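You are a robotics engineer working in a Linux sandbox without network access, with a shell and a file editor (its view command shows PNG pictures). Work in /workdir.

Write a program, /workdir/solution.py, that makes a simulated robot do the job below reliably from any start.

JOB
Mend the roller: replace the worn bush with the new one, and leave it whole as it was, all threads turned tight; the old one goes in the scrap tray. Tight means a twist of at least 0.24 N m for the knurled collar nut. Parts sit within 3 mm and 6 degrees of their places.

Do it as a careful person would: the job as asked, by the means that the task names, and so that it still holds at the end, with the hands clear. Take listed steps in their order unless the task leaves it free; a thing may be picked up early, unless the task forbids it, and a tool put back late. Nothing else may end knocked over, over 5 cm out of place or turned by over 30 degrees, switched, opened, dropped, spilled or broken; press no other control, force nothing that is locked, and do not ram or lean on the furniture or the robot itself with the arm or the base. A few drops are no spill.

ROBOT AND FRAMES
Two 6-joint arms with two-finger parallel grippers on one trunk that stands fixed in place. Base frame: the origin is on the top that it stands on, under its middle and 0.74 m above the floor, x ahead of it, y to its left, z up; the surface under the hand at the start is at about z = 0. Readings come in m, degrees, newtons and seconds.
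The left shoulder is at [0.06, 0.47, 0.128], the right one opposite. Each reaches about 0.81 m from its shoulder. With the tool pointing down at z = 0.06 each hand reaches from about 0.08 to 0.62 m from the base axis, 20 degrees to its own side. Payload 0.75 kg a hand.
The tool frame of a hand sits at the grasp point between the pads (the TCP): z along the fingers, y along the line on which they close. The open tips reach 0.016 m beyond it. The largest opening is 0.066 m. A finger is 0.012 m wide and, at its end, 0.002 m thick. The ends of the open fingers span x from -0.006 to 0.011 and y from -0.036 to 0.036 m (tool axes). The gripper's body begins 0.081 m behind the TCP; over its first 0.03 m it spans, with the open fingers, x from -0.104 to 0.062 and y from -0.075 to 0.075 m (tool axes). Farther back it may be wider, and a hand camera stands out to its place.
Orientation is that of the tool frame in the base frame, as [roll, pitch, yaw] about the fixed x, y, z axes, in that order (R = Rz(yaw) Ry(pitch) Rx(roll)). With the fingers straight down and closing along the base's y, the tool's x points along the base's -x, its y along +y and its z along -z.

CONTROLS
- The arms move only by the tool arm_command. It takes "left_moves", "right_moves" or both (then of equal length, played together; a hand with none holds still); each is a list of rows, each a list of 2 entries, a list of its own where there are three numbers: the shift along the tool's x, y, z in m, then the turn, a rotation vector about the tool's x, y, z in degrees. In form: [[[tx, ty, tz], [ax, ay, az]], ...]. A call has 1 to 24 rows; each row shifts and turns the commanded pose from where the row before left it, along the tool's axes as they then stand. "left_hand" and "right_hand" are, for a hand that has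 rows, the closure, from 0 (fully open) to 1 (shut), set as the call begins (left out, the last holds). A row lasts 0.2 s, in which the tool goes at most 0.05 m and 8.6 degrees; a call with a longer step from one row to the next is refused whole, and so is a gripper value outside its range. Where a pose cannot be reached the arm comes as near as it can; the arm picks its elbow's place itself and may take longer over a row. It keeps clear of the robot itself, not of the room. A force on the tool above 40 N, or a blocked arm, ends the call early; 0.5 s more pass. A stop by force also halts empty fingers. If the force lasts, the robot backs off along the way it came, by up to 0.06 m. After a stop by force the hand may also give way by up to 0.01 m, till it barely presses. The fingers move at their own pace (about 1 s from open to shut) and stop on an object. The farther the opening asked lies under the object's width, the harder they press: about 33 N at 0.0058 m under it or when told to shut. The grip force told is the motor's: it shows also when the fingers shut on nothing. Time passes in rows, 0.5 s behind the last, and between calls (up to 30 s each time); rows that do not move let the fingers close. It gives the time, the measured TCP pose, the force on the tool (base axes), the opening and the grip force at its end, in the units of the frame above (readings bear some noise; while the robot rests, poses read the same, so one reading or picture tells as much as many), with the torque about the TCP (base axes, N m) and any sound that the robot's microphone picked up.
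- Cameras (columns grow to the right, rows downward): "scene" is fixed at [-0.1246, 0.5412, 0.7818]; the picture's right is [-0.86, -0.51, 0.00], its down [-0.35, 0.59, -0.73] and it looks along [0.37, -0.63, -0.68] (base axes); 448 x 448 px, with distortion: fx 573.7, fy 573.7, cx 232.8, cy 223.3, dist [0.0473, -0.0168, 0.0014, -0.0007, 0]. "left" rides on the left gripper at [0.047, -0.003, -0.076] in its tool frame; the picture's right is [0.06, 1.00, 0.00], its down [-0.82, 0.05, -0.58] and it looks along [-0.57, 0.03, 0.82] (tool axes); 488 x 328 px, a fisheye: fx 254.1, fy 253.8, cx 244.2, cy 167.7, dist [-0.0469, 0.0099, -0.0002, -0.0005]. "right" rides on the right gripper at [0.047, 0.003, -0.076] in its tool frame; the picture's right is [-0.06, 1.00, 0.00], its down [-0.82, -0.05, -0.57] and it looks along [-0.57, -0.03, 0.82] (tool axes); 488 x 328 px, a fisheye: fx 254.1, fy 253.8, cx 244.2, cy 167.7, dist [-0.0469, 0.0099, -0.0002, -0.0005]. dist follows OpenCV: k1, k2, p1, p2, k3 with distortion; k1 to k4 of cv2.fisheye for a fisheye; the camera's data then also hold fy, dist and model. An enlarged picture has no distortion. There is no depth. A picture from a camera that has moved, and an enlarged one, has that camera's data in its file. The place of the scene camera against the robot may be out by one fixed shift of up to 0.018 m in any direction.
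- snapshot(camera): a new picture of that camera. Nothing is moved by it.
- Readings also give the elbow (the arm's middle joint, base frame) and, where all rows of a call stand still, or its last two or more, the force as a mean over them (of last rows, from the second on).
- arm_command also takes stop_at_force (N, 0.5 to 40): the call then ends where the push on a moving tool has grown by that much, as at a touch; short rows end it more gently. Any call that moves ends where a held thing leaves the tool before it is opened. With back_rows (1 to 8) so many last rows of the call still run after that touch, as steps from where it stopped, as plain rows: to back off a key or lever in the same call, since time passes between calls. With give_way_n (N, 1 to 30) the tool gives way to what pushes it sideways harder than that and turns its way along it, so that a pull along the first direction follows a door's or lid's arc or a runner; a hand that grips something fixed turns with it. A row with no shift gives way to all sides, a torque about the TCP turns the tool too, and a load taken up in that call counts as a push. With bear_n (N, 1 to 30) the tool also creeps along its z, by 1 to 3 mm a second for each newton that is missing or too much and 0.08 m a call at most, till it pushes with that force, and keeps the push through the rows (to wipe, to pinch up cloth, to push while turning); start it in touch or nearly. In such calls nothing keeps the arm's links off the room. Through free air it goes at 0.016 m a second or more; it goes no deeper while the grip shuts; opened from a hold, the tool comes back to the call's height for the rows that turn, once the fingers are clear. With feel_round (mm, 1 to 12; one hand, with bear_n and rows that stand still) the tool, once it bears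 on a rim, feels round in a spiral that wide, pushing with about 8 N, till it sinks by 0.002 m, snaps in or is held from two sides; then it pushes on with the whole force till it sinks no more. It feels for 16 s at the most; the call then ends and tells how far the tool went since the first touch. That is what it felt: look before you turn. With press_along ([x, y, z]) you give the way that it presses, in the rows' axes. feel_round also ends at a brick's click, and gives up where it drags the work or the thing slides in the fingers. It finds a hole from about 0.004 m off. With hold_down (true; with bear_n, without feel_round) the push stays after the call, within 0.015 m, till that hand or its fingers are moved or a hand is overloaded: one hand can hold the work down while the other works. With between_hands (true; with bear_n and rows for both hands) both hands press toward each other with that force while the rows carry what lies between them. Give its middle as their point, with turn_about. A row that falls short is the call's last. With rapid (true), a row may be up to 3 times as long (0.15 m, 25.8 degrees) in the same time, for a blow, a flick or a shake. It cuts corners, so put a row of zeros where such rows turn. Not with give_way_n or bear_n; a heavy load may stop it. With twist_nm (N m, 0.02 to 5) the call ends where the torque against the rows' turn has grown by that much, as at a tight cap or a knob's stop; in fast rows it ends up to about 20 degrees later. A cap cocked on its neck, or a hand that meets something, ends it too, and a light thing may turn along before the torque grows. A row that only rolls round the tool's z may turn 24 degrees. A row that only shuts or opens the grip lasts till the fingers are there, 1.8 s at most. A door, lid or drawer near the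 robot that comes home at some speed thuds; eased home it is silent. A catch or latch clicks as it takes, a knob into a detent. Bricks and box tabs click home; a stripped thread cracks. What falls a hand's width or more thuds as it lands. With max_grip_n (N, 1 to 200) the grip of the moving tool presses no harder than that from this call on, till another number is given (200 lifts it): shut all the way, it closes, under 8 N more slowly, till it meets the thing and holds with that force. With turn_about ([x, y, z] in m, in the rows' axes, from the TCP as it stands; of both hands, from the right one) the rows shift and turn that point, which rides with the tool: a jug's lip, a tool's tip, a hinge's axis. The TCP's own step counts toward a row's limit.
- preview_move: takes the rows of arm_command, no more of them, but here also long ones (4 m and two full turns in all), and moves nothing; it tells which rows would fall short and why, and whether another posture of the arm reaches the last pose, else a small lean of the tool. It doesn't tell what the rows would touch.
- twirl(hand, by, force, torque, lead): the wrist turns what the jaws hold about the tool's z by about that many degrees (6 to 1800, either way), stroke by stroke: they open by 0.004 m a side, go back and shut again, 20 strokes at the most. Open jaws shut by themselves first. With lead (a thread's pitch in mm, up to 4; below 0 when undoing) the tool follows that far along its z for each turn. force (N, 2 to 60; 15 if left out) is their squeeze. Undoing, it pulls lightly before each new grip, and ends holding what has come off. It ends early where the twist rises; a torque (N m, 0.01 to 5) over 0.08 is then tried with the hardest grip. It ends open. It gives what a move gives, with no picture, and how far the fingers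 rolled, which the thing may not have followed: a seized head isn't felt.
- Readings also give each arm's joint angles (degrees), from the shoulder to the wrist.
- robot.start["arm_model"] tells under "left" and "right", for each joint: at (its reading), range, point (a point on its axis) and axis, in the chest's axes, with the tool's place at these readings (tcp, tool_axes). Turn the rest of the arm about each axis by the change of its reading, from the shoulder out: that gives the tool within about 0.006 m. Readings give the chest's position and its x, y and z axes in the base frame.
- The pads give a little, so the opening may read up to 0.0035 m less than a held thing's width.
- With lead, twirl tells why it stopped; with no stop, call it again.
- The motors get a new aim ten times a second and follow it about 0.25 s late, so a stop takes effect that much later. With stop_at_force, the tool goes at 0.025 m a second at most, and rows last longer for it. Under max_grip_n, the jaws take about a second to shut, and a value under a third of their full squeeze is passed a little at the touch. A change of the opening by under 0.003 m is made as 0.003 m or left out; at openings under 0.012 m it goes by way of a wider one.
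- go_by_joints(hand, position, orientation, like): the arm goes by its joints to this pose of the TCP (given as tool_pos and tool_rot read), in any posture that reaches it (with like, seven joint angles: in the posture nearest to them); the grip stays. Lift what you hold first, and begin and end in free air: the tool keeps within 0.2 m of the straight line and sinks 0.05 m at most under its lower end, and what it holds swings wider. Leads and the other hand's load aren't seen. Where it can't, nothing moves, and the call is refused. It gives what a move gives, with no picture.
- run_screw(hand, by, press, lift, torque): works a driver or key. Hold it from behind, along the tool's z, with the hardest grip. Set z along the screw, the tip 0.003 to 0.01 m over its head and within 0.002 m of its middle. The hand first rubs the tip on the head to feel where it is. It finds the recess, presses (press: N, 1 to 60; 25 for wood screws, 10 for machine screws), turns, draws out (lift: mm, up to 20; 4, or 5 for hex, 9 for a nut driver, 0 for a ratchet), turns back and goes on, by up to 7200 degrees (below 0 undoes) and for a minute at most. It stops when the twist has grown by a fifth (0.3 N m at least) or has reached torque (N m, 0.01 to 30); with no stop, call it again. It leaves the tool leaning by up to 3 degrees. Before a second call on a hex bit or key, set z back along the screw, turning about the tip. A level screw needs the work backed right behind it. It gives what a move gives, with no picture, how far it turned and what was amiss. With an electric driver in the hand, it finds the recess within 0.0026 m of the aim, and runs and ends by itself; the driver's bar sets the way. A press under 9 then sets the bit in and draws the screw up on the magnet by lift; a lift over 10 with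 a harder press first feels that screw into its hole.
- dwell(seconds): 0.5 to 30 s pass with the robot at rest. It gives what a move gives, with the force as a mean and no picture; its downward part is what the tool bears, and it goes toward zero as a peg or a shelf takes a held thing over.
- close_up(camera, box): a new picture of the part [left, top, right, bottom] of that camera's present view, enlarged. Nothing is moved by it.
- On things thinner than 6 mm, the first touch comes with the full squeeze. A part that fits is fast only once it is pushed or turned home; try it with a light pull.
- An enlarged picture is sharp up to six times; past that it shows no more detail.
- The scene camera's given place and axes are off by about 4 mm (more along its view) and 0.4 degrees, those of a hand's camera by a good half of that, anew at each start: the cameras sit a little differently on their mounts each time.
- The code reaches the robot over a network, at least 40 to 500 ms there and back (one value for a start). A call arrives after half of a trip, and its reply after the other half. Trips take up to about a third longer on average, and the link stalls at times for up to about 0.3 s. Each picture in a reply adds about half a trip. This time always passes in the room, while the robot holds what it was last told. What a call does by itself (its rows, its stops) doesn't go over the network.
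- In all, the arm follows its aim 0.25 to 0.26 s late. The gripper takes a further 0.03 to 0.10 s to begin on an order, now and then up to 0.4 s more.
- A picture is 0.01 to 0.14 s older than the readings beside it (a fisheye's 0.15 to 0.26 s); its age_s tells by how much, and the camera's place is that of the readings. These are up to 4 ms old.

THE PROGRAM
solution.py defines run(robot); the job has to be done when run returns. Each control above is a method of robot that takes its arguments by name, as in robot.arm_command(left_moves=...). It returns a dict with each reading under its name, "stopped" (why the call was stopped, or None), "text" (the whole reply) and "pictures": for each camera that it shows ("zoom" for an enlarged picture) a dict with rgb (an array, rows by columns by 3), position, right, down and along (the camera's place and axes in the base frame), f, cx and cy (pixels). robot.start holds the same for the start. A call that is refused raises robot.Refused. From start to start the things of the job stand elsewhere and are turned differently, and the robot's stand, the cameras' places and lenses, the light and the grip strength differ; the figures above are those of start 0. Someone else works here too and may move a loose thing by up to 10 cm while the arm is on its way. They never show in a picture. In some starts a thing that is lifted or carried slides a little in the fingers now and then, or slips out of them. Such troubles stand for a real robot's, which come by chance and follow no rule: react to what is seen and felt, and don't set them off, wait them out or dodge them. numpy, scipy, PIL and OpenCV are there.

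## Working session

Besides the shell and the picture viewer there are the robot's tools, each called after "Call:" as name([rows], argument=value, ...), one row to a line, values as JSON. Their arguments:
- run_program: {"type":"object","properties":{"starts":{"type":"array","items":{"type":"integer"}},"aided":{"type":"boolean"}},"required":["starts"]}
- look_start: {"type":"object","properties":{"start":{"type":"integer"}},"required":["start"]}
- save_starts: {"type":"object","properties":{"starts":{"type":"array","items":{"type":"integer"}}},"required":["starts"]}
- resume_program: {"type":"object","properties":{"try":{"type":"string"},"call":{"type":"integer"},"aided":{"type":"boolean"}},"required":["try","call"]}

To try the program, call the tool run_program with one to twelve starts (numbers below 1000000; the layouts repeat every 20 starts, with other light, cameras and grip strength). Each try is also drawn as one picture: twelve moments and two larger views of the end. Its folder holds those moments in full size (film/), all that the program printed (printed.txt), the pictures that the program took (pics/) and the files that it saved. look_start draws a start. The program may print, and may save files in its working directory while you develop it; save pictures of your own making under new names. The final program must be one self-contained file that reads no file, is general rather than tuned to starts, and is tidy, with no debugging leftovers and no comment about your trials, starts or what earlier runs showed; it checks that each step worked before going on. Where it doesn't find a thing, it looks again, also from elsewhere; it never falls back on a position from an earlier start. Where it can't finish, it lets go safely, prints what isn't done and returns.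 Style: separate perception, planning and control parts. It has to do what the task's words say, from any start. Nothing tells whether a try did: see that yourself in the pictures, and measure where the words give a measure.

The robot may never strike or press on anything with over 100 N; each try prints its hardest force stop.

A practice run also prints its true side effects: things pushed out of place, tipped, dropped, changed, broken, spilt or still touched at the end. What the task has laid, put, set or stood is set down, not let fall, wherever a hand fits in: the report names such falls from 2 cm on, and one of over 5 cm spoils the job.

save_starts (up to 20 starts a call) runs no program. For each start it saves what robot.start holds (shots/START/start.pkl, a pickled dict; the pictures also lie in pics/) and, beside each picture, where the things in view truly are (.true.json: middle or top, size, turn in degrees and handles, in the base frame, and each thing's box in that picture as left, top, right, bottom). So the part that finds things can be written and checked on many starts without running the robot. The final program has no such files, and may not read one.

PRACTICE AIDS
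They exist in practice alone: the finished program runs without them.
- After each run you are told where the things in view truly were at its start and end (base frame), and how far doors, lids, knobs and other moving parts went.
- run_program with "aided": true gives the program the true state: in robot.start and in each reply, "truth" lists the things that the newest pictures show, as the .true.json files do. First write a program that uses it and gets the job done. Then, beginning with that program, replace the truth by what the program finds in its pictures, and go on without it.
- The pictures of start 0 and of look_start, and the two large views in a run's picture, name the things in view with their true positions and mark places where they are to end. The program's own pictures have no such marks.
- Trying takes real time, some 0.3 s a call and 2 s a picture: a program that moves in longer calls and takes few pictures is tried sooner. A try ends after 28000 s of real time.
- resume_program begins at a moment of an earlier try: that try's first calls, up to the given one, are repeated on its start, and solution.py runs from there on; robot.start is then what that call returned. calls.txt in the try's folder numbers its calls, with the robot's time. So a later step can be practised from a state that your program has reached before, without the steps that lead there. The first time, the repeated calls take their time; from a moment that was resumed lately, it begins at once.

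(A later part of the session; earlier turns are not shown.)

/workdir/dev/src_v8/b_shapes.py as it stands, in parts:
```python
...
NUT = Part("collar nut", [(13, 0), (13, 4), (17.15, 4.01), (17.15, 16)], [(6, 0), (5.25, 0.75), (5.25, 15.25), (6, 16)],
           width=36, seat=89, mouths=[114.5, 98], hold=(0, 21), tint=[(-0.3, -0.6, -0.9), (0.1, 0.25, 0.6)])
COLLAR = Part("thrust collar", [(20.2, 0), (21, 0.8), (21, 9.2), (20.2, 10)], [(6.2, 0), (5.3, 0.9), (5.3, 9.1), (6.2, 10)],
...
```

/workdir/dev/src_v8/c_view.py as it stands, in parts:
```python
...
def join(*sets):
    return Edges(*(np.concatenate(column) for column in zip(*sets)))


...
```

```bash
cd /workdir; cat > dev/pp.py <<'EOF'
import sys,glob,json,os,numpy as np
for f in sorted(glob.glob('/workdir/runs/%s/pics/*.json'%sys.argv[1])):
    if 'true' in f: continue
    j=json.load(open(f));n=os.path.basename(f)[:-5]
    if 'scene' in n: print(n,end=' | ');continue
    a=np.array(j['along']);r=np.array(j['right']);d=np.array(j['down'])
    R=np.c_[r,d,a];tcp=np.array(j['position'])+R@np.array([0,-0.005,0.089])
    print(n[:5],np.round(tcp*1000).astype(int).tolist(),round(np.degrees(np.arctan2(a[1],a[0]))),end=' | ')
print()
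EOF
python3 dev/pp.py 045_start1000; python3 dev/pp.py 045_start1009
```

```text
000_l [294, 200, 271] 4 | 000_r [284, -58, 272] -4 | 000_scene | 006_scene | 008_l [258, 194, 296] -41 | 011_l [291, 201, 236] 72 | 013_l [292, 200, 222] 9 | 017_l [232, 197, 188] -88 | 020_l [294, 161, 151] 10 | 025_l [295, 159, 124] 10 | 028_l [294, 159, 144] 10 | 033_l [139, 136, 130] 12 | 039_l [140, 224, 42] 12 | 049_l [137, 221, 73] 12 | 057_l [293, 160, 150] 159 | 060_l [293, 161, 109] 160 | 071_l [291, 160, 109] 159 | 080_l [292, 159, 113] 160 | 090_l [291, 158, 113] 161 | 097_l [293, 160, 113] 160 | 105_l [293, 160, 115] 160 | 115_l [292, 159, 116] 160 | 122_l [292, 159, 117] 160 | 133_l [292, 159, 118] 159 | 142_l [292, 159, 120] 159 | 150_l [292, 160, 146] 45 | 154_l [117, 225, 130] 12 | 160_l [122, 134, 45] 12 | 168_l [121, 133, 75] 11 | 170_l [294, 157, 146] 10 | 177_l [296, 160, 96] 11 | 180_l [295, 160, 145] 9 | 185_l [62, 166, 129] 13 | 188_l [65, 256, 38] 13 | 197_l [64, 253, 71] 12 | 202_l [293, 159, 153] 57 | 208_l [293, 159, 69] 58 | 213_l [292, 161, 152] 59 | 217_l [147, 213, 132] 12 | 220_l [146, 302, 57] 12 | 226_l [149, 301, 85] 10 | 228_l [294, 163, 149] 11 | 236_l [294, 159, 67] 10 | 243_l [292, 159, 158] 10 | 248_l [296, 91, 130] 10 | 251_l [296, 32, 57] 11 | 260_l [300, 29, 89] 9 | 265_r [277, -75, 298] 40 | 267_r [166, 2, 243] -72 | 270_r [275, -27, 226] -5 | 272_r [160, 29, 197] 88 | 274_r [294, 19, 91] -7 | 289_r [303, -255, 179] -4 | 292_r [307, -201, 65] -8 | 299_r [313, -202, 94] -6 | 302_l [169, 61, 78] 14 | 311_l [291, 159, 169] 10 | 317_l [292, 158, 116] 11 | 331_l [290, 159, 151] 10 | 333_l [149, 300, 87] 11 | 343_l [293, 158, 166] 57 | 348_l [293, 159, 114] 58 | 362_l [291, 158, 149] 57 | 366_l [64, 256, 72] 13 | 377_l [296, 160, 153] 10 | 381_l [295,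 160, 136] 10 | 390_l [295, 159, 122] 10 | 403_l [295, 160, 149] 10 | 405_l [123, 136, 76] 13 | 417_l [288, 157, 156] 44 | 421_l [293, 159, 138] 44 | 430_l [292, 158, 124] 44 | 438_l [295, 91, 130] 11 | 441_l [295, 31, 46] 10 | 450_l [300, 34, 72] 10 | 452_l [301, 33, 78] 10 | 462_l [293, 158, 157] 45 | 469_l [293, 159, 141] 44 | 477_l [293, 160, 124] 45 | 490_l [295, 157, 153] 42 | 492_l [292, 160, 149] 45 | 495_l [293, 159, 119] 45 | 502_l [292, 159, 117] 44 | 510_l [293, 159, 117] 44 | 516_l [293, 159, 117] 44 | 524_l [293, 159, 117] 43 | 534_l [292, 160, 115] 44 | 544_l [293, 160, 114] 43 | 553_l [293, 159, 114] 43 | 560_l [293, 159, 112] 43 | 570_l [292, 159, 111] 43 | 590_l [291, 159, 148] -134 | 595_l [139, 222, 72] 13 | 604_l [296, 157, 153] 10 | 607_l [295, 159, 138] 11 | 620_l [296, 159, 148] 9 | 
000_l [290, 205, 319] 4 | 000_r [285, -55, 271] -5 | 000_scene | 006_scene | 008_l [148, 208, 296] -40 | 011_l [195, 196, 236] 65 | 013_l [192, 190, 219] 5 | 016_l [131, 194, 191] -84 | 019_l [196, 152, 148] 6 | 028_l [196, 155, 120] 6 | 034_l [196, 152, 146] 5 | 039_l [41, 125, 130] 5 | 045_l [38, 213, 48] 3 | 056_l [42, 216, 75] 4 | 061_l [192, 154, 149] 140 | 067_l [195, 152, 108] 141 | 075_l [193, 153, 110] 141 | 086_l [192, 153, 111] 141 | 094_l [193, 153, 112] 141 | 101_l [194, 153, 114] 141 | 107_l [193, 153, 115] 141 | 116_l [193, 153, 116] 141 | 123_l [194, 153, 117] 141 | 134_l [193, 153, 117] 142 | 143_l [194, 154, 145] 22 | 147_l [-3, 234, 129] 4 | 151_l [-6, 142, 43] 5 | 157_l [-7, 141, 73] 4 | 160_l [195, 153, 147] 5 | 166_l [196, 152, 96] 5 | 171_l [195, 153, 142] 5 | 175_l [-36, 163, 128] 4 | 179_l [-33, 250, 42] 4 | 186_l [-31, 253, 74] 4 | 191_l [191, 152, 150] 49 | 194_l [192, 152, 67] 49 | 200_l [193, 155, 152] 50 | 204_l [-84, 272, 131] 4 | 208_l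 [-85, 183, 52] 4 | 215_l [-88, 182, 88] 3 | 217_l [193, 152, 148] 6 | 222_l [193, 152, 67] 5 | 225_l [192, 154, 155] 6 | 229_l [144, 126, 131] 5 | 233_l [142, 35, 57] 5 | 241_l [144, 35, 90] 4 | 247_r [204, -47, 290] 39 | 249_r [103, 16, 241] -56 | 252_r [184, 10, 212] 0 | 254_r [104, 38, 189] 88 | 256_r [139, 41, 86] 1 | 270_r [208, -260, 165] 3 | 274_r [209, -191, 61] 1 | 281_r [211, -188, 92] 2 | 284_l [222, 4, 83] 7 | 294_l [194, 154, 169] 5 | 297_l [193, 153, 118] 6 | 310_l [194, 154, 149] 5 | 312_l [-85, 182, 86] 4 | 326_l [193, 153, 161] 49 | 330_l [194, 152, 113] 49 | 344_l [193, 154, 147] 49 | 349_l [-30, 251, 73] 4 | 360_l [195, 151, 153] 5 | 363_l [196, 152, 136] 6 | 373_l [195, 154, 121] 5 | 387_l [195, 155, 150] 5 | 390_l [-2, 144, 74] 4 | 404_l [-2, 142, 167] 6 | 407_l [-13, 262, 105] -6 | 409_l [-79, 222, 107] -104 | 411_l [-26, 202, 75] 4 | 423_l [193, 155, 153] 24 | 427_l [194, 153, 140] 23 | 433_l [192, 152, 125] 23 | 439_l [193, -67, 125] 7 | 442_l [192, 24, 47] 5 | 450_l [193, 25, 78] 4 | 452_l [193, 25, 74] 6 | 465_l [191, 152, 156] 24 | 468_l [192, 151, 138] 24 | 475_l [192, 152, 123] 23 | 482_l [192, 152, 150] 24 | 483_l [193, 152, 150] 24 | 488_l [193, 153, 118] 24 | 494_l [192, 152, 117] 23 | 504_l [193, 152, 116] 24 | 514_l [193, 153, 116] 24 | 521_l [193, 153, 115] 23 | 528_l [193, 153, 114] 23 | 536_l [194, 152, 113] 23 | 546_l [193, 151, 112] 23 | 555_l [193, 152, 111] 23 | 566_l [193, 153, 111] 23 | 587_l [193, 153, 147] -164 | 592_l [45, 215, 73] 4 | 602_l [196, 153, 152] 5 | 605_l [197, 153, 137] 5 | 618_l [197, 153, 148] 5 | 
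```

```bash
cd /workdir; for r in 1000:430 1009:433; do d=runs/045_start${r%:*}; k=$(ls $d/pics/*.png | grep -v "/000_" | grep -n "/${r#*:}_" | cut -d: -f1); c=$(grep snapshot $d/calls.txt | sed -n ${k}p | cut -d' ' -f1); echo $d $k $c; sed -n $((c-4)),$((c+9))p $d/calls.txt | tr '\n' ';'; echo; done; python3 - <<'EOF'
import cv2,numpy as np
ims=[cv2.resize(cv2.imread('/workdir/runs/045_start%s/pics/%s_left.png'%a)[90:290,144:344],None,fx=2.4,fy=2.4,interpolation=cv2.INTER_CUBIC) for a in [(1000,421),(1000,430),(1000,438),(1000,477),(1009,427),(1009,433),(1009,439),(1009,475)]]
cv2.imwrite('/workdir/dev/a.png',np.vstack([np.hstack(ims[:4]),np.hstack(ims[4:])]))
EOF
```

```text
runs/045_start1000 69 379
375 802.0 s arm_command;376 803.9 s arm_command;377 806.5 s arm_command;378 808.4 s arm_command;379 808.7 s snapshot;380 810.8 s arm_command;381 813.4 s arm_command;382 814.4 s arm_command;383 816.2 s arm_command;384 818.8 s arm_command;385 821.6 s arm_command;386 823.7 s arm_command;387 824.0 s snapshot;388 827.3 s arm_command;
runs/045_start1009 72 383
379 815.3 s arm_command;380 817.1 s arm_command;381 819.9 s arm_command;382 821.6 s arm_command;383 821.9 s snapshot;384 823.9 s arm_command;385 826.3 s arm_command;386 827.3 s arm_command;387 829.1 s arm_command;388 833.0 s arm_command;389 833.3 s snapshot;390 836.8 s arm_command;391 838.6 s arm_command;392 838.9 s snapshot;
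```

View /workdir/dev/a.png

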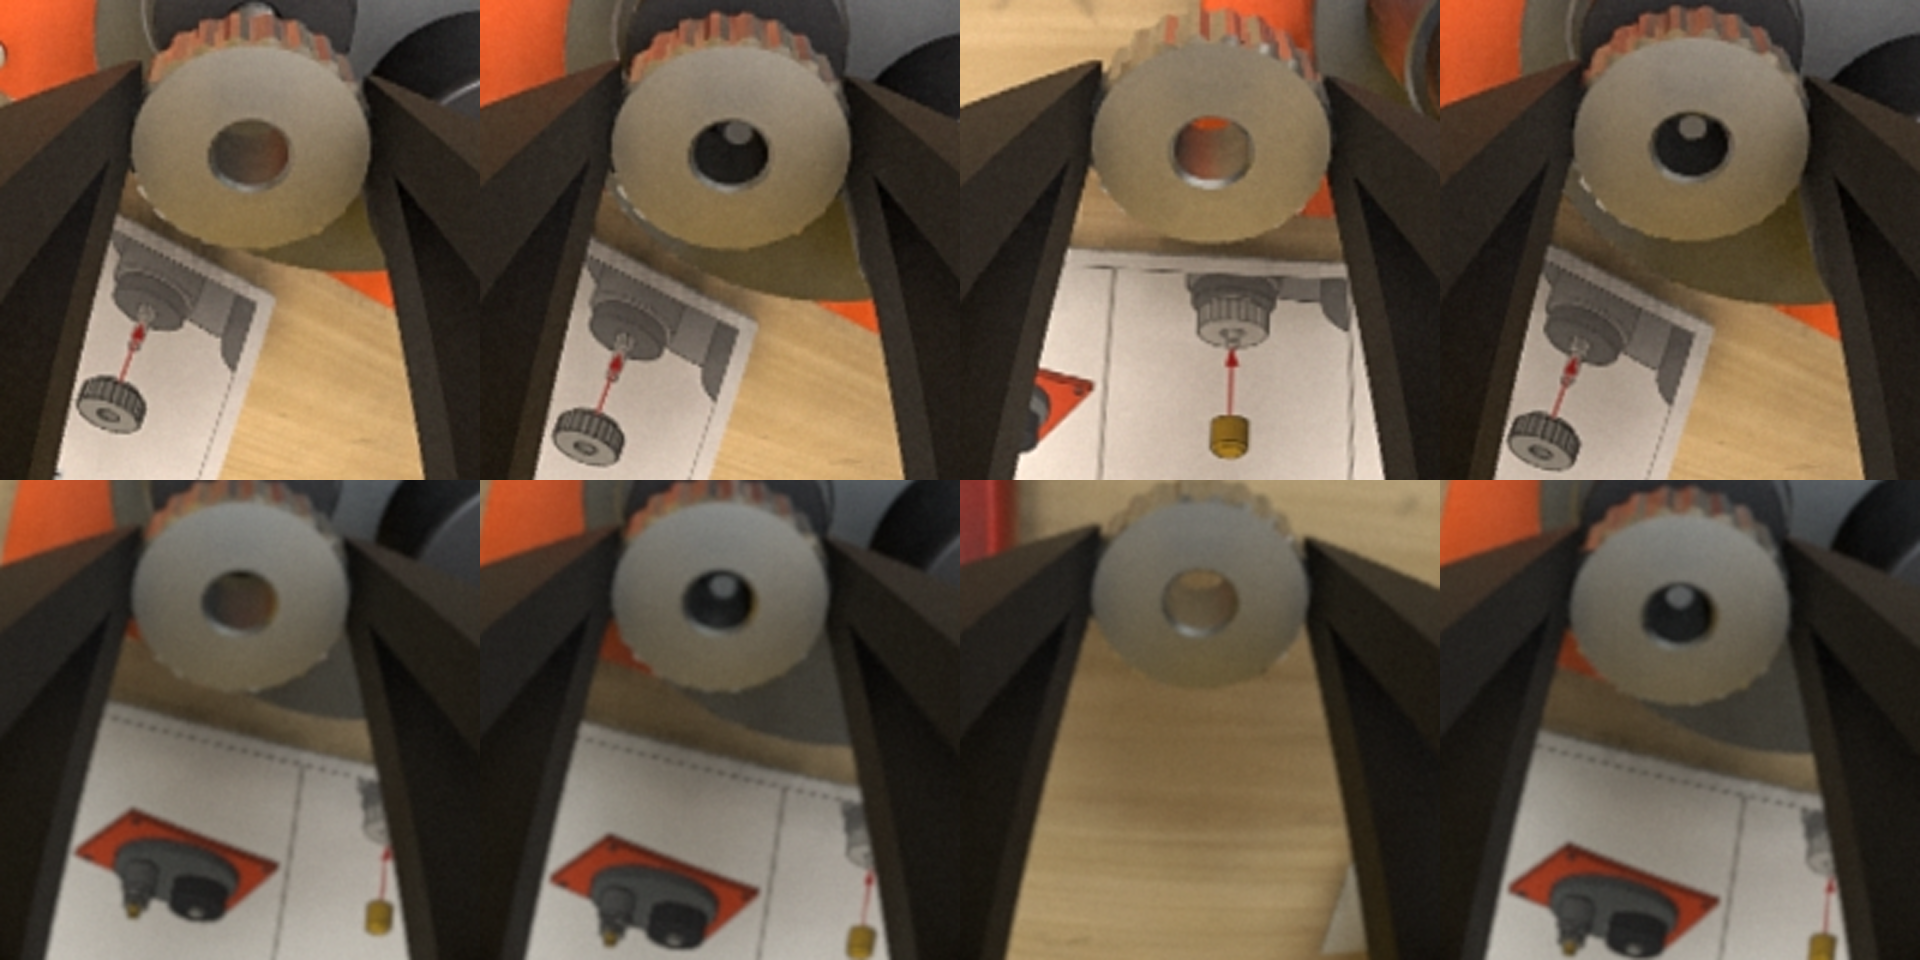

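```bash
cd /workdir; cat > solution.py <<'EOF'
def run(robot):
    print("\n".join(l for l in robot.start["text"].split("\n") if not l.startswith(("right","chest","left_joint","left_elbow"))))
EOF
```

```text
(no output)
```

Call:
resume_program(try="045_start1000", call=380, aided=true)

```text
start 1000: the program ran to its end; ended at 811 s after 0 calls; force stops 1, the hardest at 40 N; side effects: br nut is still touched; picture: runs/046_start1000/film.png
truly, at the start (base frame, m): new bush middle [0.161, 0.047, 0.022], turned -64.0 degrees; steel sleeve middle [0.29, 0.15, 0.058], turned -90.0 degrees; thrust collar middle [0.29, 0.15, 0.084], turned -90.0 degrees; knurled collar nut middle [0.29, 0.15, 0.097], turned -90.0 degrees; grease nipple cap middle [0.29, 0.15, 0.113], turned -90.0 degrees; scrap tray top [0.31, -0.2, 0.004], turned -93.0 degrees; scrap tray middle [0.31, -0.2, 0.018], turned -93.0 degrees; roller leaflet middle [0.515, 0.05, 0.133], turned -90.0 degrees
truly, at the end (base frame, m): new bush middle [0.29, 0.15, 0.056], turned -63.0 degrees; steel sleeve middle [0.291, 0.149, 0.058], turned -88.0 degrees; thrust collar middle [0.29, 0.15, 0.084], turned -91.0 degrees; knurled collar nut middle [0.29, 0.15, 0.107], turned 135.0 degrees; grease nipple cap middle [0.132, 0.21, 0.008], turned -90.0 degrees; worn bush middle [0.315, -0.201, 0.026], turned -94.0 degrees; scrap tray top [0.31, -0.2, 0.004], turned -93.0 degrees; roller leaflet middle [0.515, 0.05, 0.133], turned -90.0 degrees; scrap tray middle [0.31, -0.2, 0.018], turned -93.0 degrees
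time: 810.8
left_tool_pos: [0.2922, 0.1588, 0.1196]
left_tool_rot: [176.6, 0.3, -144.1]
left_wrist_force: [-0.8, 0.0, -2.4]
left_torque: [-0.05, -0.07, -0.05]
left_opening: 0.0341
left_finger_force: 33.3
left joints allow a turn about the tool's z of: [260.0, -80.0]
stops so far: 1, the hardest at 40 N
stopped in row 5 (left hand): the force on the tool passed its limit at 40 N (the readings are from after the stop); the commanded pose is now the measured one
```

Call:
resume_program(try="045_start1000", call=381, aided=true)

```text
start 1000: the program ran to its end; ended at 814 s after 0 calls; force stops 1, the hardest at 40 N; side effects: br nut is still touched; picture: runs/047_start1000/film.png
truly, at the start (base frame, m): new bush middle [0.161, 0.047, 0.022], turned -64.0 degrees; steel sleeve middle [0.29, 0.15, 0.058], turned -90.0 degrees; thrust collar middle [0.29, 0.15, 0.084], turned -90.0 degrees; knurled collar nut middle [0.29, 0.15, 0.097], turned -90.0 degrees; grease nipple cap middle [0.29, 0.15, 0.113], turned -90.0 degrees; scrap tray top [0.31, -0.2, 0.004], turned -93.0 degrees; scrap tray middle [0.31, -0.2, 0.018], turned -93.0 degrees; roller leaflet middle [0.515, 0.05, 0.133], turned -90.0 degrees
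truly, at the end (base frame, m): steel sleeve middle [0.291, 0.149, 0.058], turned -88.0 degrees; thrust collar middle [0.29, 0.15, 0.084], turned -91.0 degrees; knurled collar nut middle [0.29, 0.149, 0.143], turned 135.0 degrees; grease nipple cap middle [0.132, 0.21, 0.008], turned -90.0 degrees; worn bush middle [0.315, -0.201, 0.026], turned -94.0 degrees; scrap tray top [0.31, -0.2, 0.004], turned -93.0 degrees; roller leaflet middle [0.515, 0.05, 0.133], turned -90.0 degrees; scrap tray middle [0.31, -0.2, 0.018], turned -93.0 degrees
time: 813.4
left_tool_pos: [0.2918, 0.1583, 0.1556]
left_tool_rot: [175.9, -0.1, -144.1]
left_wrist_force: [0.7, -2.1, -2.6]
left_torque: [0.04, 0.05, -0.03]
left_opening: 0.0341
left_finger_force: 33.3
left joints allow a turn about the tool's z of: [260.0, -80.0]
stops so far: 1, the hardest at 40 N
```

Call:
resume_program(try="045_start1000", call=378, aided=true)

```text
start 1000: the program ran to its end; ended at 809 s after 0 calls; force stops 0; side effects: br nut is still touched; picture: runs/048_start1000/film.png
truly, at the start (base frame, m): new bush middle [0.161, 0.047, 0.022], turned -64.0 degrees; steel sleeve middle [0.29, 0.15, 0.058], turned -90.0 degrees; thrust collar middle [0.29, 0.15, 0.084], turned -90.0 degrees; knurled collar nut middle [0.29, 0.15, 0.097], turned -90.0 degrees; grease nipple cap middle [0.29, 0.15, 0.113], turned -90.0 degrees; scrap tray top [0.31, -0.2, 0.004], turned -93.0 degrees; scrap tray middle [0.31, -0.2, 0.018], turned -93.0 degrees; roller leaflet middle [0.515, 0.05, 0.133], turned -90.0 degrees
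truly, at the end (base frame, m): new bush middle [0.29, 0.15, 0.056], turned -63.0 degrees; steel sleeve middle [0.291, 0.149, 0.058], turned -88.0 degrees; thrust collar middle [0.29, 0.15, 0.084], turned -91.0 degrees; knurled collar nut middle [0.291, 0.149, 0.112], turned 135.0 degrees; grease nipple cap middle [0.132, 0.21, 0.008], turned -90.0 degrees; worn bush middle [0.315, -0.201, 0.026], turned -94.0 degrees; scrap tray top [0.31, -0.2, 0.004], turned -93.0 degrees; roller leaflet middle [0.515, 0.05, 0.133], turned -90.0 degrees; scrap tray middle [0.31, -0.2, 0.018], turned -93.0 degrees
time: 808.4
left_tool_pos: [0.2924, 0.1582, 0.1247]
left_tool_rot: [177.0, -0.2, -144.0]
left_wrist_force: [-0.6, -0.7, -2.1]
left_torque: [0.01, 0.02, -0.03]
left_opening: 0.0341
left_finger_force: 33.3
left joints allow a turn about the tool's z of: [260.0, -80.0]
```

```bash
cd /workdir; cp dev/final_v1.py solution.py; grep -l "passed its limit" runs/0[3-4]*/notes.txt; diff <(cat dev/src_v7/[de]_*.py) <(cat dev/src_v8/[de]_*.py) | grep -c .; for r in 203 204 206 215 220; do grep -A12 "put_on collar nut" runs/044_start$r/notes.txt | grep "entered\|push\|seat\|look" | cut -c1-100 | tail -6; echo; done
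```

```text
runs/031_start112/notes.txt
runs/032_start112/notes.txt
runs/034_start130/notes.txt
54
  look 71 left t 795.6 fix [-0.1 -0.1  0.1] 0.91 118 at [  0.6  -0.  124.5] 20
  entered [-0.3 -0.1  2.2] [ 0.  0. -0.] [ 0.9 -2.1  5.9]
  push depth 3.2 lag 5.4 moved 0.1 F -1.3 give 6.5
  push depth 6.5 lag 8.4 moved 0.2 F 5.5 give 6.5
  seat [-0.3 -0.1  1.9] [-0.8 -0.3 -0.2] [-2.7  3.1 11.4]
  look 72 left t 817.9 fix [ 0.3  0.2 -0.2] 0.81 149 at [  1.9   1.8 150.2] 20

  look 66 left t 728.2 fix [ 0.1  0.2 -0.2] 0.78 100 at [  2.5   0.3 123.6] 19
  entered [-0.3 -0.4  2. ] [-0.2  0.1  0. ] [-2.  -0.5  4. ]
  push depth 2.3 lag 3.9 moved 0.5 F 4.4 give 4.7
  push depth 4.7 lag 6.1 moved 0.1 F 5.0 give 4.7
  seat [-0.3 -0.5  1.5] [-0.7 -0.2  0. ] [-3.4  3.1  9. ]
  look 67 left t 749.8 fix [ 0.2  0.2 -0. ] 0.71 133 at [  4.3   0.3 151.4] 19

  look 72 left t 797.5 fix [ 0.  -0.  -0.1] 0.85 121 at [ -0.8  -0.7 123.3] 24
  entered [-0.7 -0.2  2.1] [-0.3 -0.1 -0.1] [-1.8 -1.8  4.6]
  push depth 3.2 lag 5.2 moved 0.2 F -0.6 give 6.5
  push depth 6.5 lag 8.4 moved 0.1 F 6.7 give 6.5
  seat [-0.7 -0.1  1.9] [-0.7 -0.4  0.1] [-2.1 -0.1 11.3]
  look 73 left t 819.6 fix [-0.1  0.1 -0.1] 0.77 148 at [  5.8   1.5 150.2] 24

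  look 72 left t 883.1 fix [ 0.1 -0.   0. ] 0.87 141 at [  0.3  -0.3 123.3] 28
  entered [-0.4 -0.1  1.7] [-0.2 -0.1  0. ] [ 0.5 -4.   7.1]
  push depth 3.2 lag 4.9 moved 0.0 F 4.9 give 6.5
  push depth 6.5 lag 8.0 moved 0.1 F 2.9 give 6.5
  seat [-0.4 -0.1  1.5] [-0.5 -0.3  0. ] [-2.6  3.1 10. ]
  look 73 left t 902.5 fix [ 0.2  0.2 -0.1] 0.88 190 at [  0.6   1.2 149.6] 28

  entered [-0.4 -0.2 -0.3] [ 0.2  0.2 -0.2] [ 0.8 -1.6 -0.1]
  look 67 left t 674.4 fix [0.2 0.2 0.1] 0.78 127 at [  0.4   1.1 123. ] 33
  entered [-0.2  0.1  2.7] [-0.1  0.  -0.1] [-3.5  1.8  0.8]
  push depth 2.8 lag 5.5 moved 0.1 F 8.7 give 5.6
  seat [-0.2  0.1  2.6] [-0.3 -0.1 -0.1] [-1.2  0.8  9.5]
  look 68 left t 688.0 fix [0.1 0.1 0.1] 0.74 162 at [  1.6   0.3 152.2] 33
```

```bash
cd /workdir; sed -i 's/width=36, seat=89, mouths=\[114.5, 98\]/width=36, seat=89, mouths=[114.5, 100.5]/' src/b_shapes.py; grep -n "100.5" src/b_shapes.py; cat dev/mkc.sh dev/chaos.py
```

```text
106:           width=36, seat=89, mouths=[114.5, 100.5], hold=(0, 21), tint=[(-0.3, -0.6, -0.9), (0.1, 0.25, 0.6)])
#!/bin/sh
# dev/mkc.sh seed n "names"
cd /workdir && cat src/[a-f]_*.py dev/note.py dev/chaos.py > solution.py
echo "CHAOS_TILT=${4:-0};CHAOS_SEED=$1;CHAOS_N=$2;CHAOS_PARTS=[n for n in CHAOS_SPAN if any(k in n for k in '$3'.split())]" >> solution.py; python3 -c "import solution"

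import zlib
_Spy=Spy
class Spy(_Spy):
    def __init__(s,robot):
        super().__init__(robot)
        s.rng=np.random.default_rng(zlib.crc32(np.asarray(robot.start['pictures']['scene']['rgb']).tobytes())+CHAOS_SEED)
        names=[p for p in CHAOS_PARTS]
        s.plan={str(n):int(s.rng.integers(0,CHAOS_SPAN[str(n)])) for n in s.rng.choice(names,CHAOS_N,replace=False)}
        print('chaos',s.plan)
    def arm_command(s,**kw):
        call=_Spy.__getattr__(s,'arm_command')
        for arm in JOB[0].arms if JOB else []:
            key=arm.side+'_moves'
            if key in kw and arm.part is not None and arm.part.name in s.plan and arm.part not in JOB[0].bench.stack:
                rows=kw[key];far=np.linalg.norm([r[0][:2] for r in rows],axis=1).sum()
                if far>0.04:
                    s.plan[arm.part.name]-=1
                    if s.plan[arm.part.name]<0:
                        del s.plan[arm.part.name]
                        k=int(s.rng.integers(2,max(len(rows)-3,3)))
                        call(**{**kw,key:rows[:k]})
                        if CHAOS_TILT:
                            up=max(0,0.13-call(**{key:[STILL]})[arm.side+'_tool_pos'][2])
                            call(**{key:[[[0,0,-up/3],[0,0,0]]]*3+[[[0,0,0],[0,-8,0]]]*int(s.rng.integers(7,10))+[STILL]});rows=[]
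                        call(**{key:rows[k:k+2] or [STILL]*2,arm.side+'_hand':max(0,1-(arm.opening+.010)/WIDEST)})
                        r=call(**{key:[STILL]*5,arm.side+'_hand':1.0})
                        r['stopped']='the held thing left the tool (chaos)'
                        return r
        return call(**kw)
JOB=[]
_init=Job.__init__
def _i(self,robot): _init(self,robot);JOB.append(self)
Job.__init__=_i
CHAOS_SPAN={'grease nipple cap':5,'collar nut':5,'thrust collar':5,'steel sleeve':3,'worn bush':4,'new bush':2}
```

```bash
cd /workdir; sh dev/mkc.sh 71 2 "cap nut collar sleeve bush" 0; tail -1 solution.py
```

```text
CHAOS_TILT=0;CHAOS_SEED=71;CHAOS_N=2;CHAOS_PARTS=[n for n in CHAOS_SPAN if any(k in n for k in 'cap nut collar sleeve bush'.split())]
```

Call:
run_program(starts=[222,223,224,225,226,227,228,229,230,232,234,236], aided=true)

```text
start 222: the program ran to its end; ended at 1223 s after 545 calls; force stops 0; side effects: none; picture: runs/049_start222/film.png
truly, at the start (base frame, m): new bush middle [0.143, 0.058, 0.022], turned -60.0 degrees; steel sleeve middle [0.09, 0.15, 0.058], turned -90.0 degrees; thrust collar middle [0.09, 0.15, 0.084], turned -90.0 degrees; knurled collar nut middle [0.09, 0.15, 0.097], turned -90.0 degrees; grease nipple cap middle [0.09, 0.15, 0.113], turned -90.0 degrees; scrap tray top [0.11, -0.2, 0.004], turned -93.0 degrees; roller leaflet middle [0.351, 0.188, 0.133], turned -90.0 degrees
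truly, at the end (base frame, m): steel sleeve middle [0.09, 0.149, 0.058], turned -90.0 degrees; thrust collar middle [0.09, 0.15, 0.084], turned 35.0 degrees; knurled collar nut middle [0.09, 0.15, 0.097], turned 101.0 degrees; grease nipple cap middle [0.09, 0.15, 0.113], turned -75.0 degrees; worn bush middle [0.112, -0.196, 0.026], turned -180.0 degrees; scrap tray top [0.11, -0.2, 0.004], turned -93.0 degrees; roller leaflet middle [0.351, 0.188, 0.133], turned -90.0 degrees; scrap tray middle [0.11, -0.2, 0.018], turned -93.0 degrees
chaos {'worn bush': 2, 'thrust collar': 0}
Trouble: the thrust collar slipped from the left hand.
SLIP thrust collar near [ 19.4 189.2 170.8] truth [([-0.066, 0.173, 0.005], 180)]
Trouble: the worn bush slipped from the right hand.
SLIP worn bush near [ 131.  -114.4  119.1] truth [([0.122, -0.156, 0.026], 0)]
The roller is mended and the worn bush is in the scrap tray.
cpu 103 pics 92

start 223: the program ran to its end; ended at 1197 s after 588 calls; force stops 0; side effects: none; picture: runs/049_start223/film.png
truly, at the start (base frame, m): new bush middle [0.321, -0.043, 0.022], turned 41.0 degrees; steel sleeve middle [0.24, 0.1, 0.058], turned -90.0 degrees; thrust collar middle [0.24, 0.1, 0.084], turned -90.0 degrees; knurled collar nut middle [0.24, 0.1, 0.097], turned -90.0 degrees; grease nipple cap middle [0.24, 0.1, 0.113], turned -90.0 degrees; scrap tray top [0.222, -0.172, 0.004], turned 178.0 degrees; scrap tray middle [0.222, -0.172, 0.018], turned 178.0 degrees; roller leaflet middle [0.508, 0.067, 0.133], turned -91.0 degrees
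truly, at the end (base frame, m): steel sleeve middle [0.241, 0.1, 0.058], turned 175.0 degrees; thrust collar middle [0.24, 0.099, 0.084], turned -90.0 degrees; knurled collar nut middle [0.24, 0.1, 0.097], turned -102.0 degrees; grease nipple cap middle [0.24, 0.1, 0.113], turned -90.0 degrees; worn bush middle [0.222, -0.172, 0.026], turned -124.0 degrees; scrap tray top [0.222, -0.172, 0.004], turned 178.0 degrees; scrap tray middle [0.222, -0.172, 0.018], turned 178.0 degrees
chaos {'new bush': 1, 'steel sleeve': 1}
Trouble: the steel sleeve slipped from the left hand.
SLIP steel sleeve near [137.6  22.1 109.2] truth [([0.109, -0.061, 0.02], 180)]
Trouble: the new bush slipped from the right hand.
SLIP new bush near [231.5 -63.9 108.7] truth [([0.235, -0.06, 0.022], 0)]
The roller is mended and the worn bush is in the scrap tray.
cpu 136 pics 98

start 224: the program ran to its end; ended at 1023 s after 508 calls; force stops 0; side effects: none; picture: runs/049_start224/film.png
truly, at the start (base frame, m): new bush middle [0.207, 0.016, 0.022], turned -170.0 degrees; steel sleeve middle [0.19, 0.15, 0.058], turned -90.0 degrees; thrust collar middle [0.19, 0.15, 0.084], turned -90.0 degrees; knurled collar nut middle [0.19, 0.15, 0.097], turned -90.0 degrees; grease nipple cap middle [0.19, 0.15, 0.113], turned -90.0 degrees; scrap tray top [0.21, -0.2, 0.004], turned -93.0 degrees; roller leaflet middle [0.423, 0.083, 0.133], turned -100.0 degrees; scrap tray middle [0.21, -0.2, 0.018], turned -93.0 degrees
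truly, at the end (base frame, m): new bush middle [0.19, 0.15, 0.056], turned -168.0 degrees; steel sleeve middle [0.19, 0.151, 0.058], turned -76.0 degrees; thrust collar middle [0.19, 0.149, 0.084], turned -94.0 degrees; knurled collar nut middle [0.19, 0.15, 0.097], turned -104.0 degrees; grease nipple cap middle [0.19, 0.15, 0.113], turned -112.0 degrees; worn bush middle [0.21, -0.2, 0.026], turned -90.0 degrees; scrap tray top [0.21, -0.2, 0.004], turned -93.0 degrees; scrap tray middle [0.21, -0.2, 0.018], turned -93.0 degrees; roller leaflet middle [0.423, 0.083, 0.133], turned -100.0 degrees
chaos {'thrust collar': 4, 'collar nut': 4}
Trouble: the steel sleeve slipped from the left hand.
SLIP steel sleeve near [-100.2  218.6   57.2] truth [([-0.103, 0.214, 0.02], 0)]
The roller is mended and the worn bush is in the scrap tray.
cpu 81 pics 88

start 225: the program ran to its end; ended at 1691 s after 712 calls; force stops 0; side effects: none; picture: runs/049_start225/film.png
truly, at the start (base frame, m): new bush middle [0.141, 0.07, 0.022], turned 142.0 degrees; steel sleeve middle [0.29, 0.15, 0.058], turned -90.0 degrees; thrust collar middle [0.29, 0.15, 0.084], turned -90.0 degrees; knurled collar nut middle [0.29, 0.15, 0.097], turned -90.0 degrees; grease nipple cap middle [0.29, 0.15, 0.113], turned -90.0 degrees; scrap tray top [0.31, -0.2, 0.004], turned -93.0 degrees; scrap tray middle [0.31, -0.2, 0.018], turned -93.0 degrees; roller leaflet middle [0.526, 0.053, 0.133], turned -90.0 degrees
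truly, at the end (base frame, m): steel sleeve middle [0.29, 0.149, 0.058], turned -45.0 degrees; thrust collar middle [0.291, 0.149, 0.084], turned -90.0 degrees; knurled collar nut middle [0.29, 0.15, 0.097], turned 105.0 degrees; grease nipple cap middle [0.109, 0.363, 0.008], turned -90.0 degrees; worn bush middle [0.312, -0.199, 0.026], turned -91.0 degrees; scrap tray top [0.31, -0.2, 0.004], turned -93.0 degrees; scrap tray middle [0.31, -0.2, 0.018], turned -93.0 degrees
chaos {'collar nut': 1, 'steel sleeve': 0}
Trouble: the collar nut slipped from the left hand.
SLIP collar nut near [ 88.4 196.2 101.6] truth [([0.084, 0.168, 0.008], 0)]
Trouble: the steel sleeve slipped from the left hand.
SLIP steel sleeve near [287.1 184.2 169.2] truth [([0.109, 0.331, 0.025], 90)]
Trouble: the hand has no room to take the grease nipple cap.
Trouble: the hand has no room to take the grease nipple cap.
Trouble: the grease nipple cap is nowhere in sight.
Trouble: the hand has no room to take the grease nipple cap.
Trouble: the hand has no room to take the grease nipple cap.
Stopped: the hand has no room to take the grease nipple cap.
Not done: fitting the grease nipple cap.
cpu 411 pics 157

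start 226: the program ran to its end; ended at 1295 s after 596 calls; force stops 0; side effects: none; picture: runs/049_start226/film.png
truly, at the start (base frame, m): new bush middle [0.253, -0.179, 0.022], turned -76.0 degrees; steel sleeve middle [0.29, 0.05, 0.058], turned -90.0 degrees; thrust collar middle [0.29, 0.05, 0.084], turned -90.0 degrees; knurled collar nut middle [0.29, 0.05, 0.097], turned -90.0 degrees; grease nipple cap middle [0.29, 0.05, 0.113], turned -90.0 degrees; scrap tray top [0.31, -0.3, 0.004], turned -93.0 degrees; roller leaflet middle [0.513, 0.032, 0.133], turned -101.0 degrees; scrap tray middle [0.31, -0.3, 0.018], turned -93.0 degrees
truly, at the end (base frame, m): steel sleeve middle [0.291, 0.049, 0.058], turned -89.0 degrees; thrust collar middle [0.29, 0.05, 0.084], turned -91.0 degrees; knurled collar nut middle [0.29, 0.05, 0.097], turned 125.0 degrees; grease nipple cap middle [0.29, 0.05, 0.113], turned -91.0 degrees; worn bush middle [0.312, -0.3, 0.026], turned -77.0 degrees; scrap tray top [0.31, -0.3, 0.004], turned -93.0 degrees; scrap tray middle [0.31, -0.3, 0.018], turned -93.0 degrees
chaos {'worn bush': 2, 'thrust collar': 4}
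Trouble: the worn bush slipped from the right hand.
SLIP worn bush near [197.  -70.6 113.2] truth [([0.221, -0.14, 0.022], 0)]
The roller is mended and the worn bush is in the scrap tray.
cpu 98 pics 95

start 227: the program ran to its end; ended at 1187 s after 573 calls; force stops 0; side effects: none; picture: runs/049_start227/film.png
truly, at the start (base frame, m): new bush middle [0.073, -0.077, 0.022], turned -123.0 degrees; steel sleeve middle [0.24, 0.05, 0.058], turned -90.0 degrees; thrust collar middle [0.24, 0.05, 0.084], turned -90.0 degrees; knurled collar nut middle [0.24, 0.05, 0.097], turned -90.0 degrees; grease nipple cap middle [0.24, 0.05, 0.113], turned -90.0 degrees; scrap tray top [0.303, -0.175, 0.004], turned -71.0 degrees; scrap tray middle [0.303, -0.175, 0.018], turned -71.0 degrees; roller leaflet middle [0.47, 0.176, 0.133], turned -94.0 degrees
truly, at the end (base frame, m): steel sleeve middle [0.24, 0.05, 0.058], turned -89.0 degrees; thrust collar middle [0.24, 0.049, 0.084], turned -90.0 degrees; knurled collar nut middle [0.24, 0.05, 0.097], turned 124.0 degrees; grease nipple cap middle [0.24, 0.05, 0.113], turned -90.0 degrees; worn bush middle [0.302, -0.192, 0.021], turned -93.0 degrees; scrap tray top [0.303, -0.176, 0.004], turned -71.0 degrees; roller leaflet middle [0.47, 0.176, 0.133], turned -94.0 degrees; scrap tray middle [0.303, -0.176, 0.018], turned -71.0 degrees
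chaos {'worn bush': 2, 'thrust collar': 3}
Trouble: the worn bush slipped from the right hand.
SLIP worn bush near [ 245.7 -108.2  110.9] truth [([0.216, -0.101, 0.017], 98)]
The roller is mended and the worn bush is in the scrap tray.
cpu 94 pics 95

start 228: the program ran to its end; ended at 1033 s after 491 calls; force stops 0; side effects: none; picture: runs/049_start228/film.png
truly, at the start (base frame, m): new bush middle [0.285, 0.043, 0.022], turned -103.0 degrees; steel sleeve middle [0.29, 0.15, 0.058], turned -90.0 degrees; thrust collar middle [0.29, 0.15, 0.084], turned -90.0 degrees; knurled collar nut middle [0.29, 0.15, 0.097], turned -90.0 degrees; grease nipple cap middle [0.29, 0.15, 0.113], turned -90.0 degrees; scrap tray top [0.31, -0.2, 0.004], turned -93.0 degrees; scrap tray middle [0.31, -0.2, 0.018], turned -93.0 degrees; roller leaflet middle [0.525, 0.242, 0.133], turned -92.0 degrees
truly, at the end (base frame, m): steel sleeve middle [0.289, 0.149, 0.058], turned -88.0 degrees; thrust collar middle [0.29, 0.149, 0.084], turned -90.0 degrees; knurled collar nut middle [0.29, 0.15, 0.097], turned 102.0 degrees; grease nipple cap middle [0.29, 0.15, 0.113], turned -90.0 degrees; worn bush middle [0.311, -0.2, 0.026], turned -91.0 degrees; scrap tray top [0.31, -0.2, 0.004], turned -93.0 degrees; scrap tray middle [0.31, -0.2, 0.018], turned -93.0 degrees; roller leaflet middle [0.525, 0.242, 0.133], turned -92.0 degrees
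chaos {'grease nipple cap': 3, 'thrust collar': 3}
The roller is mended and the worn bush is in the scrap tray.
cpu 90 pics 90

start 229: the program ran to its end; ended at 1132 s after 550 calls; force stops 0; side effects: none; picture: runs/049_start229/film.png
truly, at the start (base frame, m): new bush middle [0.22, 0.006, 0.022], turned 33.0 degrees; steel sleeve middle [0.19, 0.15, 0.058], turned -90.0 degrees; thrust collar middle [0.19, 0.15, 0.084], turned -90.0 degrees; knurled collar nut middle [0.19, 0.15, 0.097], turned -90.0 degrees; grease nipple cap middle [0.19, 0.15, 0.113], turned -90.0 degrees; scrap tray top [0.21, -0.2, 0.004], turned -93.0 degrees; roller leaflet middle [0.421, 0.244, 0.133], turned -86.0 degrees; scrap tray middle [0.21, -0.2, 0.018], turned -93.0 degrees
truly, at the end (base frame, m): new bush middle [0.19, 0.15, 0.056], turned 120.0 degrees; steel sleeve middle [0.19, 0.151, 0.058], turned -87.0 degrees; thrust collar middle [0.19, 0.149, 0.084], turned -90.0 degrees; knurled collar nut middle [0.19, 0.15, 0.097], turned 149.0 degrees; grease nipple cap middle [0.19, 0.15, 0.113], turned -116.0 degrees; worn bush middle [0.209, -0.199, 0.026], turned -90.0 degrees; scrap tray top [0.21, -0.2, 0.004], turned -93.0 degrees; roller leaflet middle [0.421, 0.244, 0.133], turned -86.0 degrees; scrap tray middle [0.21, -0.2, 0.018], turned -93.0 degrees
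chaos {'new bush': 0, 'collar nut': 2}
Trouble: the new bush slipped from the left hand.
SLIP new bush near [201.1  66.9 171.5] truth [([0.207, -0.061, 0.017], 98)]
Trouble: the collar nut slipped from the left hand.
SLIP collar nut near [ 81.8 216.2 169.1] truth [([0.137, 0.183, 0.042], 0)]
The roller is mended and the worn bush is in the scrap tray.
cpu 116 pics 100

start 230: the program ran to its end; ended at 1225 s after 570 calls; force stops 0; side effects: none; picture: runs/049_start230/film.png
truly, at the start (base frame, m): new bush middle [0.278, -0.052, 0.022], turned -94.0 degrees; steel sleeve middle [0.24, 0.1, 0.058], turned -90.0 degrees; thrust collar middle [0.24, 0.1, 0.084], turned -90.0 degrees; knurled collar nut middle [0.24, 0.1, 0.097], turned -90.0 degrees; grease nipple cap middle [0.24, 0.1, 0.113], turned -90.0 degrees; scrap tray top [0.26, -0.25, 0.004], turned -93.0 degrees; roller leaflet middle [0.478, 0.095, 0.133], turned -90.0 degrees; scrap tray middle [0.26, -0.25, 0.018], turned -93.0 degrees
truly, at the end (base frame, m): steel sleeve middle [0.24, 0.1, 0.058], turned -86.0 degrees; thrust collar middle [0.241, 0.099, 0.084], turned -90.0 degrees; knurled collar nut middle [0.24, 0.1, 0.097], turned -79.0 degrees; grease nipple cap middle [0.24, 0.1, 0.113], turned -85.0 degrees; worn bush middle [0.26, -0.248, 0.026], turned -90.0 degrees; scrap tray top [0.26, -0.25, 0.004], turned -93.0 degrees; scrap tray middle [0.26, -0.25, 0.018], turned -93.0 degrees
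chaos {'grease nipple cap': 3, 'collar nut': 2}
Trouble: the collar nut slipped from the left hand.
SLIP collar nut near [155.6 183.4 169. ] truth [([0.1, 0.156, 0.008], 0)]
The roller is mended and the worn bush is in the scrap tray.
cpu 98 pics 97

start 232: the program ran to its end; ended at 1058 s after 521 calls; force stops 0; side effects: none; picture: runs/049_start232/film.png
truly, at the start (base frame, m): new bush middle [0.337, 0.008, 0.022], turned -159.0 degrees; steel sleeve middle [0.24, 0.1, 0.058], turned -90.0 degrees; thrust collar middle [0.24, 0.1, 0.084], turned -90.0 degrees; knurled collar nut middle [0.24, 0.1, 0.097], turned -90.0 degrees; grease nipple cap middle [0.24, 0.1, 0.113], turned -90.0 degrees; scrap tray top [0.286, -0.137, 0.004], turned 15.0 degrees; scrap tray middle [0.286, -0.137, 0.018], turned 15.0 degrees; roller leaflet middle [0.522, 0.225, 0.133], turned -90.0 degrees
truly, at the end (base frame, m): steel sleeve middle [0.24, 0.099, 0.058], turned -87.0 degrees; thrust collar middle [0.24, 0.099, 0.084], turned -121.0 degrees; knurled collar nut middle [0.24, 0.1, 0.097], turned -104.0 degrees; grease nipple cap middle [0.24, 0.1, 0.113], turned -88.0 degrees; worn bush middle [0.288, -0.136, 0.026], turned -93.0 degrees; scrap tray top [0.286, -0.137, 0.004], turned 15.0 degrees; roller leaflet middle [0.522, 0.225, 0.133], turned -90.0 degrees; scrap tray middle [0.286, -0.137, 0.018], turned 15.0 degrees
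chaos {'grease nipple cap': 0, 'thrust collar': 2}
Trouble: the grease nipple cap slipped from the left hand.
SLIP grease nipple cap near [188.2 157.9 171.7] truth [([0.123, 0.198, 0.008], 0)]
Trouble: the thrust collar slipped from the left hand.
SLIP thrust collar near [115.4 152.5 169.1] truth [([0.109, 0.151, 0.005], 0)]
The roller is mended and the worn bush is in the scrap tray.
cpu 96 pics 90

start 234: the program ran to its end; ended at 1453 s after 639 calls; force stops 0; side effects: none; picture: runs/049_start234/film.png
truly, at the start (base frame, m): new bush middle [0.195, -0.072, 0.022], turned -51.0 degrees; steel sleeve middle [0.14, 0.1, 0.058], turned -90.0 degrees; thrust collar middle [0.14, 0.1, 0.084], turned -90.0 degrees; knurled collar nut middle [0.14, 0.1, 0.097], turned -90.0 degrees; grease nipple cap middle [0.14, 0.1, 0.113], turned -90.0 degrees; scrap tray top [0.16, -0.25, 0.004], turned -93.0 degrees; roller leaflet middle [0.366, 0.005, 0.133], turned -94.0 degrees; scrap tray middle [0.16, -0.25, 0.018], turned -93.0 degrees
truly, at the end (base frame, m): steel sleeve middle [0.14, 0.1, 0.058], turned -163.0 degrees; thrust collar middle [0.14, 0.099, 0.084], turned -90.0 degrees; knurled collar nut middle [0.14, 0.1, 0.097], turned 126.0 degrees; grease nipple cap middle [0.14, 0.1, 0.113], turned -75.0 degrees; worn bush middle [0.161, -0.246, 0.026], turned -90.0 degrees; scrap tray top [0.16, -0.25, 0.004], turned -93.0 degrees; scrap tray middle [0.16, -0.25, 0.018], turned -93.0 degrees
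chaos {'new bush': 1, 'collar nut': 2}
Trouble: the grease nipple cap slipped from the left hand.
SLIP grease nipple cap near [-16.4 171.2  58.4] truth [([-0.014, 0.162, 0.008], 0)]
Trouble: the new bush slipped from the left hand.
SLIP new bush near [162.   43.5 203.5] truth [([0.19, -0.098, 0.017], 98)]
Trouble: the collar nut slipped from the left hand.
SLIP collar nut near [ 11.9 233.7 170. ] truth [([-0.015, 0.234, 0.008], 0)]
The roller is mended and the worn bush is in the scrap tray.
cpu 146 pics 103

start 236: the program ran to its end; ended at 1120 s after 585 calls; force stops 0; side effects: none; picture: runs/049_start236/film.png
truly, at the start (base frame, m): new bush middle [0.068, -0.096, 0.022], turned -116.0 degrees; steel sleeve middle [0.09, 0.1, 0.058], turned -90.0 degrees; thrust collar middle [0.09, 0.1, 0.084], turned -90.0 degrees; knurled collar nut middle [0.09, 0.1, 0.097], turned -90.0 degrees; grease nipple cap middle [0.09, 0.1, 0.113], turned -90.0 degrees; scrap tray top [0.11, -0.25, 0.004], turned -93.0 degrees; roller leaflet middle [0.319, 0.134, 0.133], turned -84.0 degrees; scrap tray middle [0.11, -0.25, 0.018], turned -93.0 degrees
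truly, at the end (base frame, m): steel sleeve middle [0.09, 0.099, 0.058], turned -89.0 degrees; thrust collar middle [0.09, 0.099, 0.084], turned -86.0 degrees; knurled collar nut middle [0.09, 0.1, 0.097], turned 114.0 degrees; grease nipple cap middle [0.09, 0.1, 0.113], turned -90.0 degrees; worn bush middle [0.11, -0.246, 0.026], turned -86.0 degrees; scrap tray top [0.11, -0.25, 0.004], turned -93.0 degrees; roller leaflet middle [0.319, 0.134, 0.133], turned -84.0 degrees; scrap tray middle [0.11, -0.25, 0.018], turned -93.0 degrees
chaos {'worn bush': 3, 'new bush': 0}
Trouble: the worn bush slipped from the right hand.
SLIP worn bush near [ 110.1 -228.7  130.7] truth [([0.109, -0.251, 0.026], 0)]
Trouble: the new bush slipped from the right hand.
SLIP new bush near [  93.6 -132.5  104.6] truth [([0.094, -0.12, 0.022], 0)]
The roller is mended and the worn bush is in the scrap tray.
cpu 110 pics 98
```

```bash
cd /workdir; grep -n "grease\|TROUBLE\|SLIP\|^set_down\|^pick_up" runs/049_start225/notes.txt | cut -c1-170 | head -70; python3 - <<'EOF'
import pickle
L,_=pickle.load(open('/workdir/runs/049_start225/log.pkl','rb'))
last=None
for i,l in enumerate(L):
    c=[x['centre'] for x in l['truth'] or [] if 'cap' in x['name']]
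    if c and c!=last: print(i,c);last=c
EOF
```

```text
9:take_off grease nipple cap call 13
13:  held grease nipple cap [ 2.9 -0.2 19.4] [-0.4  0.1] 0.59 0.017
15:set_down left left [195.7 215.7   0. ]  call 24
16:  held grease nipple cap [ 3.2 -0.1 18.4] [0.3 0.1] 0.61 0.017
19:  held grease nipple cap [ 3.1 -0.1 18.5] [0.3 0.1] 0.6 0.017
24:  spot grease nipple cap [139.9 223.1   0. ] 0.83
49:set_down left left [195.7 215.7   0. ]  call 125
53:TROUBLE the collar nut slipped from the left hand
55:SLIP collar nut near [ 88.4 196.2 101.6] truth [([0.084, 0.168, 0.008], 0)]
67:set_down left left [195.7 215.7   0. ]  call 155
82:set_down left left [195.7 215.7   0. ]  call 180
83:TROUBLE the steel sleeve slipped from the left hand
85:SLIP steel sleeve near [287.1 184.2 169.2] truth [([0.109, 0.331, 0.025], 90)]
113:set_down left right [300.  30.   0.] call 234
125:pick_up right worn bush call 249
142:pick_up left new bush call 280
156:pick_up left steel sleeve call 307
159:set_down left left [114.2 335.4  81.3] call 316
169:pick_up left steel sleeve call 327
172:set_down left left [269.9 440.9  80.2] call 338
185:pick_up left steel sleeve call 352
199:pick_up left thrust collar call 377
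216:pick_up left collar nut call 416
275:pick_up left grease nipple cap call 551
277:  spot grease nipple cap [139.7 209.9   0. ] 0.06
278:  search grease nipple cap None 0.0
279:find grease nipple cap call 556
281:  height grease nipple cap [295.7 155.7 108.5] 0.13
290:  guess grease nipple cap [115. 365.   8.] 0.88
293:  examined grease nipple cap [114. 369.   5.] tilt 180 dir 13 0.36 truth [([0.109, 0.363, 0.008], 0, -90.0)]
294:pick_up left grease nipple cap call 581
295:TROUBLE the hand has no room to take the grease nipple cap
297:find grease nipple cap call 586
303:  guess grease nipple cap [115. 365.   8.] 0.87
306:  examined grease nipple cap [114. 369.   5.] tilt 180 dir -1 0.36 truth [([0.109, 0.363, 0.008], 0, -90.0)]
307:pick_up left grease nipple cap call 603
308:TROUBLE the hand has no room to take the grease nipple cap
310:find grease nipple cap call 608
316:  guess grease nipple cap [115. 365.   8.] 0.88
322:  guess grease nipple cap [387.3 280.   21. ] 0.36
325:  examined grease nipple cap [363.3 257.   45. ] tilt 180 dir 4 -0.05 truth [([0.109, 0.363, 0.008], 0, -90.0)]
326:  guess grease nipple cap [386.9 308.6  21. ] 0.36
329:  examined grease nipple cap [378.9 318.6  18. ] tilt 180 dir 9 0.05 truth [([0.109, 0.363, 0.008], 0, -90.0)]
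341:TROUBLE the grease nipple cap is nowhere in sight
343:find grease nipple cap call 669
349:  guess grease nipple cap [115. 365.   8.] 0.87
352:  examined grease nipple cap [114. 369.   5.] tilt 180 dir -7 0.36 truth [([0.109, 0.363, 0.008], 0, -90.0)]
353:pick_up left grease nipple cap call 686
354:TROUBLE the hand has no room to take the grease nipple cap
356:find grease nipple cap call 691
362:  guess grease nipple cap [115. 365.   8.] 0.87
365:  examined grease nipple cap [114. 369.   5.] tilt 180 dir -3 0.36 truth [([0.109, 0.363, 0.008], 0, -90.0)]
366:pick_up left grease nipple cap call 708
367:TROUBLE the hand has no room to take the grease nipple cap
386:<run_path>.Trouble: the hand has no room to take the grease nipple cap
0 [[0.29, 0.15, 0.113]]
6 [[0.29, 0.151, 0.132]]
7 [[0.129, 0.127, 0.12]]
8 [[0.134, 0.215, 0.035]]
9 [[0.135, 0.218, 0.008]]
35 [[0.109, 0.363, 0.008]]
```

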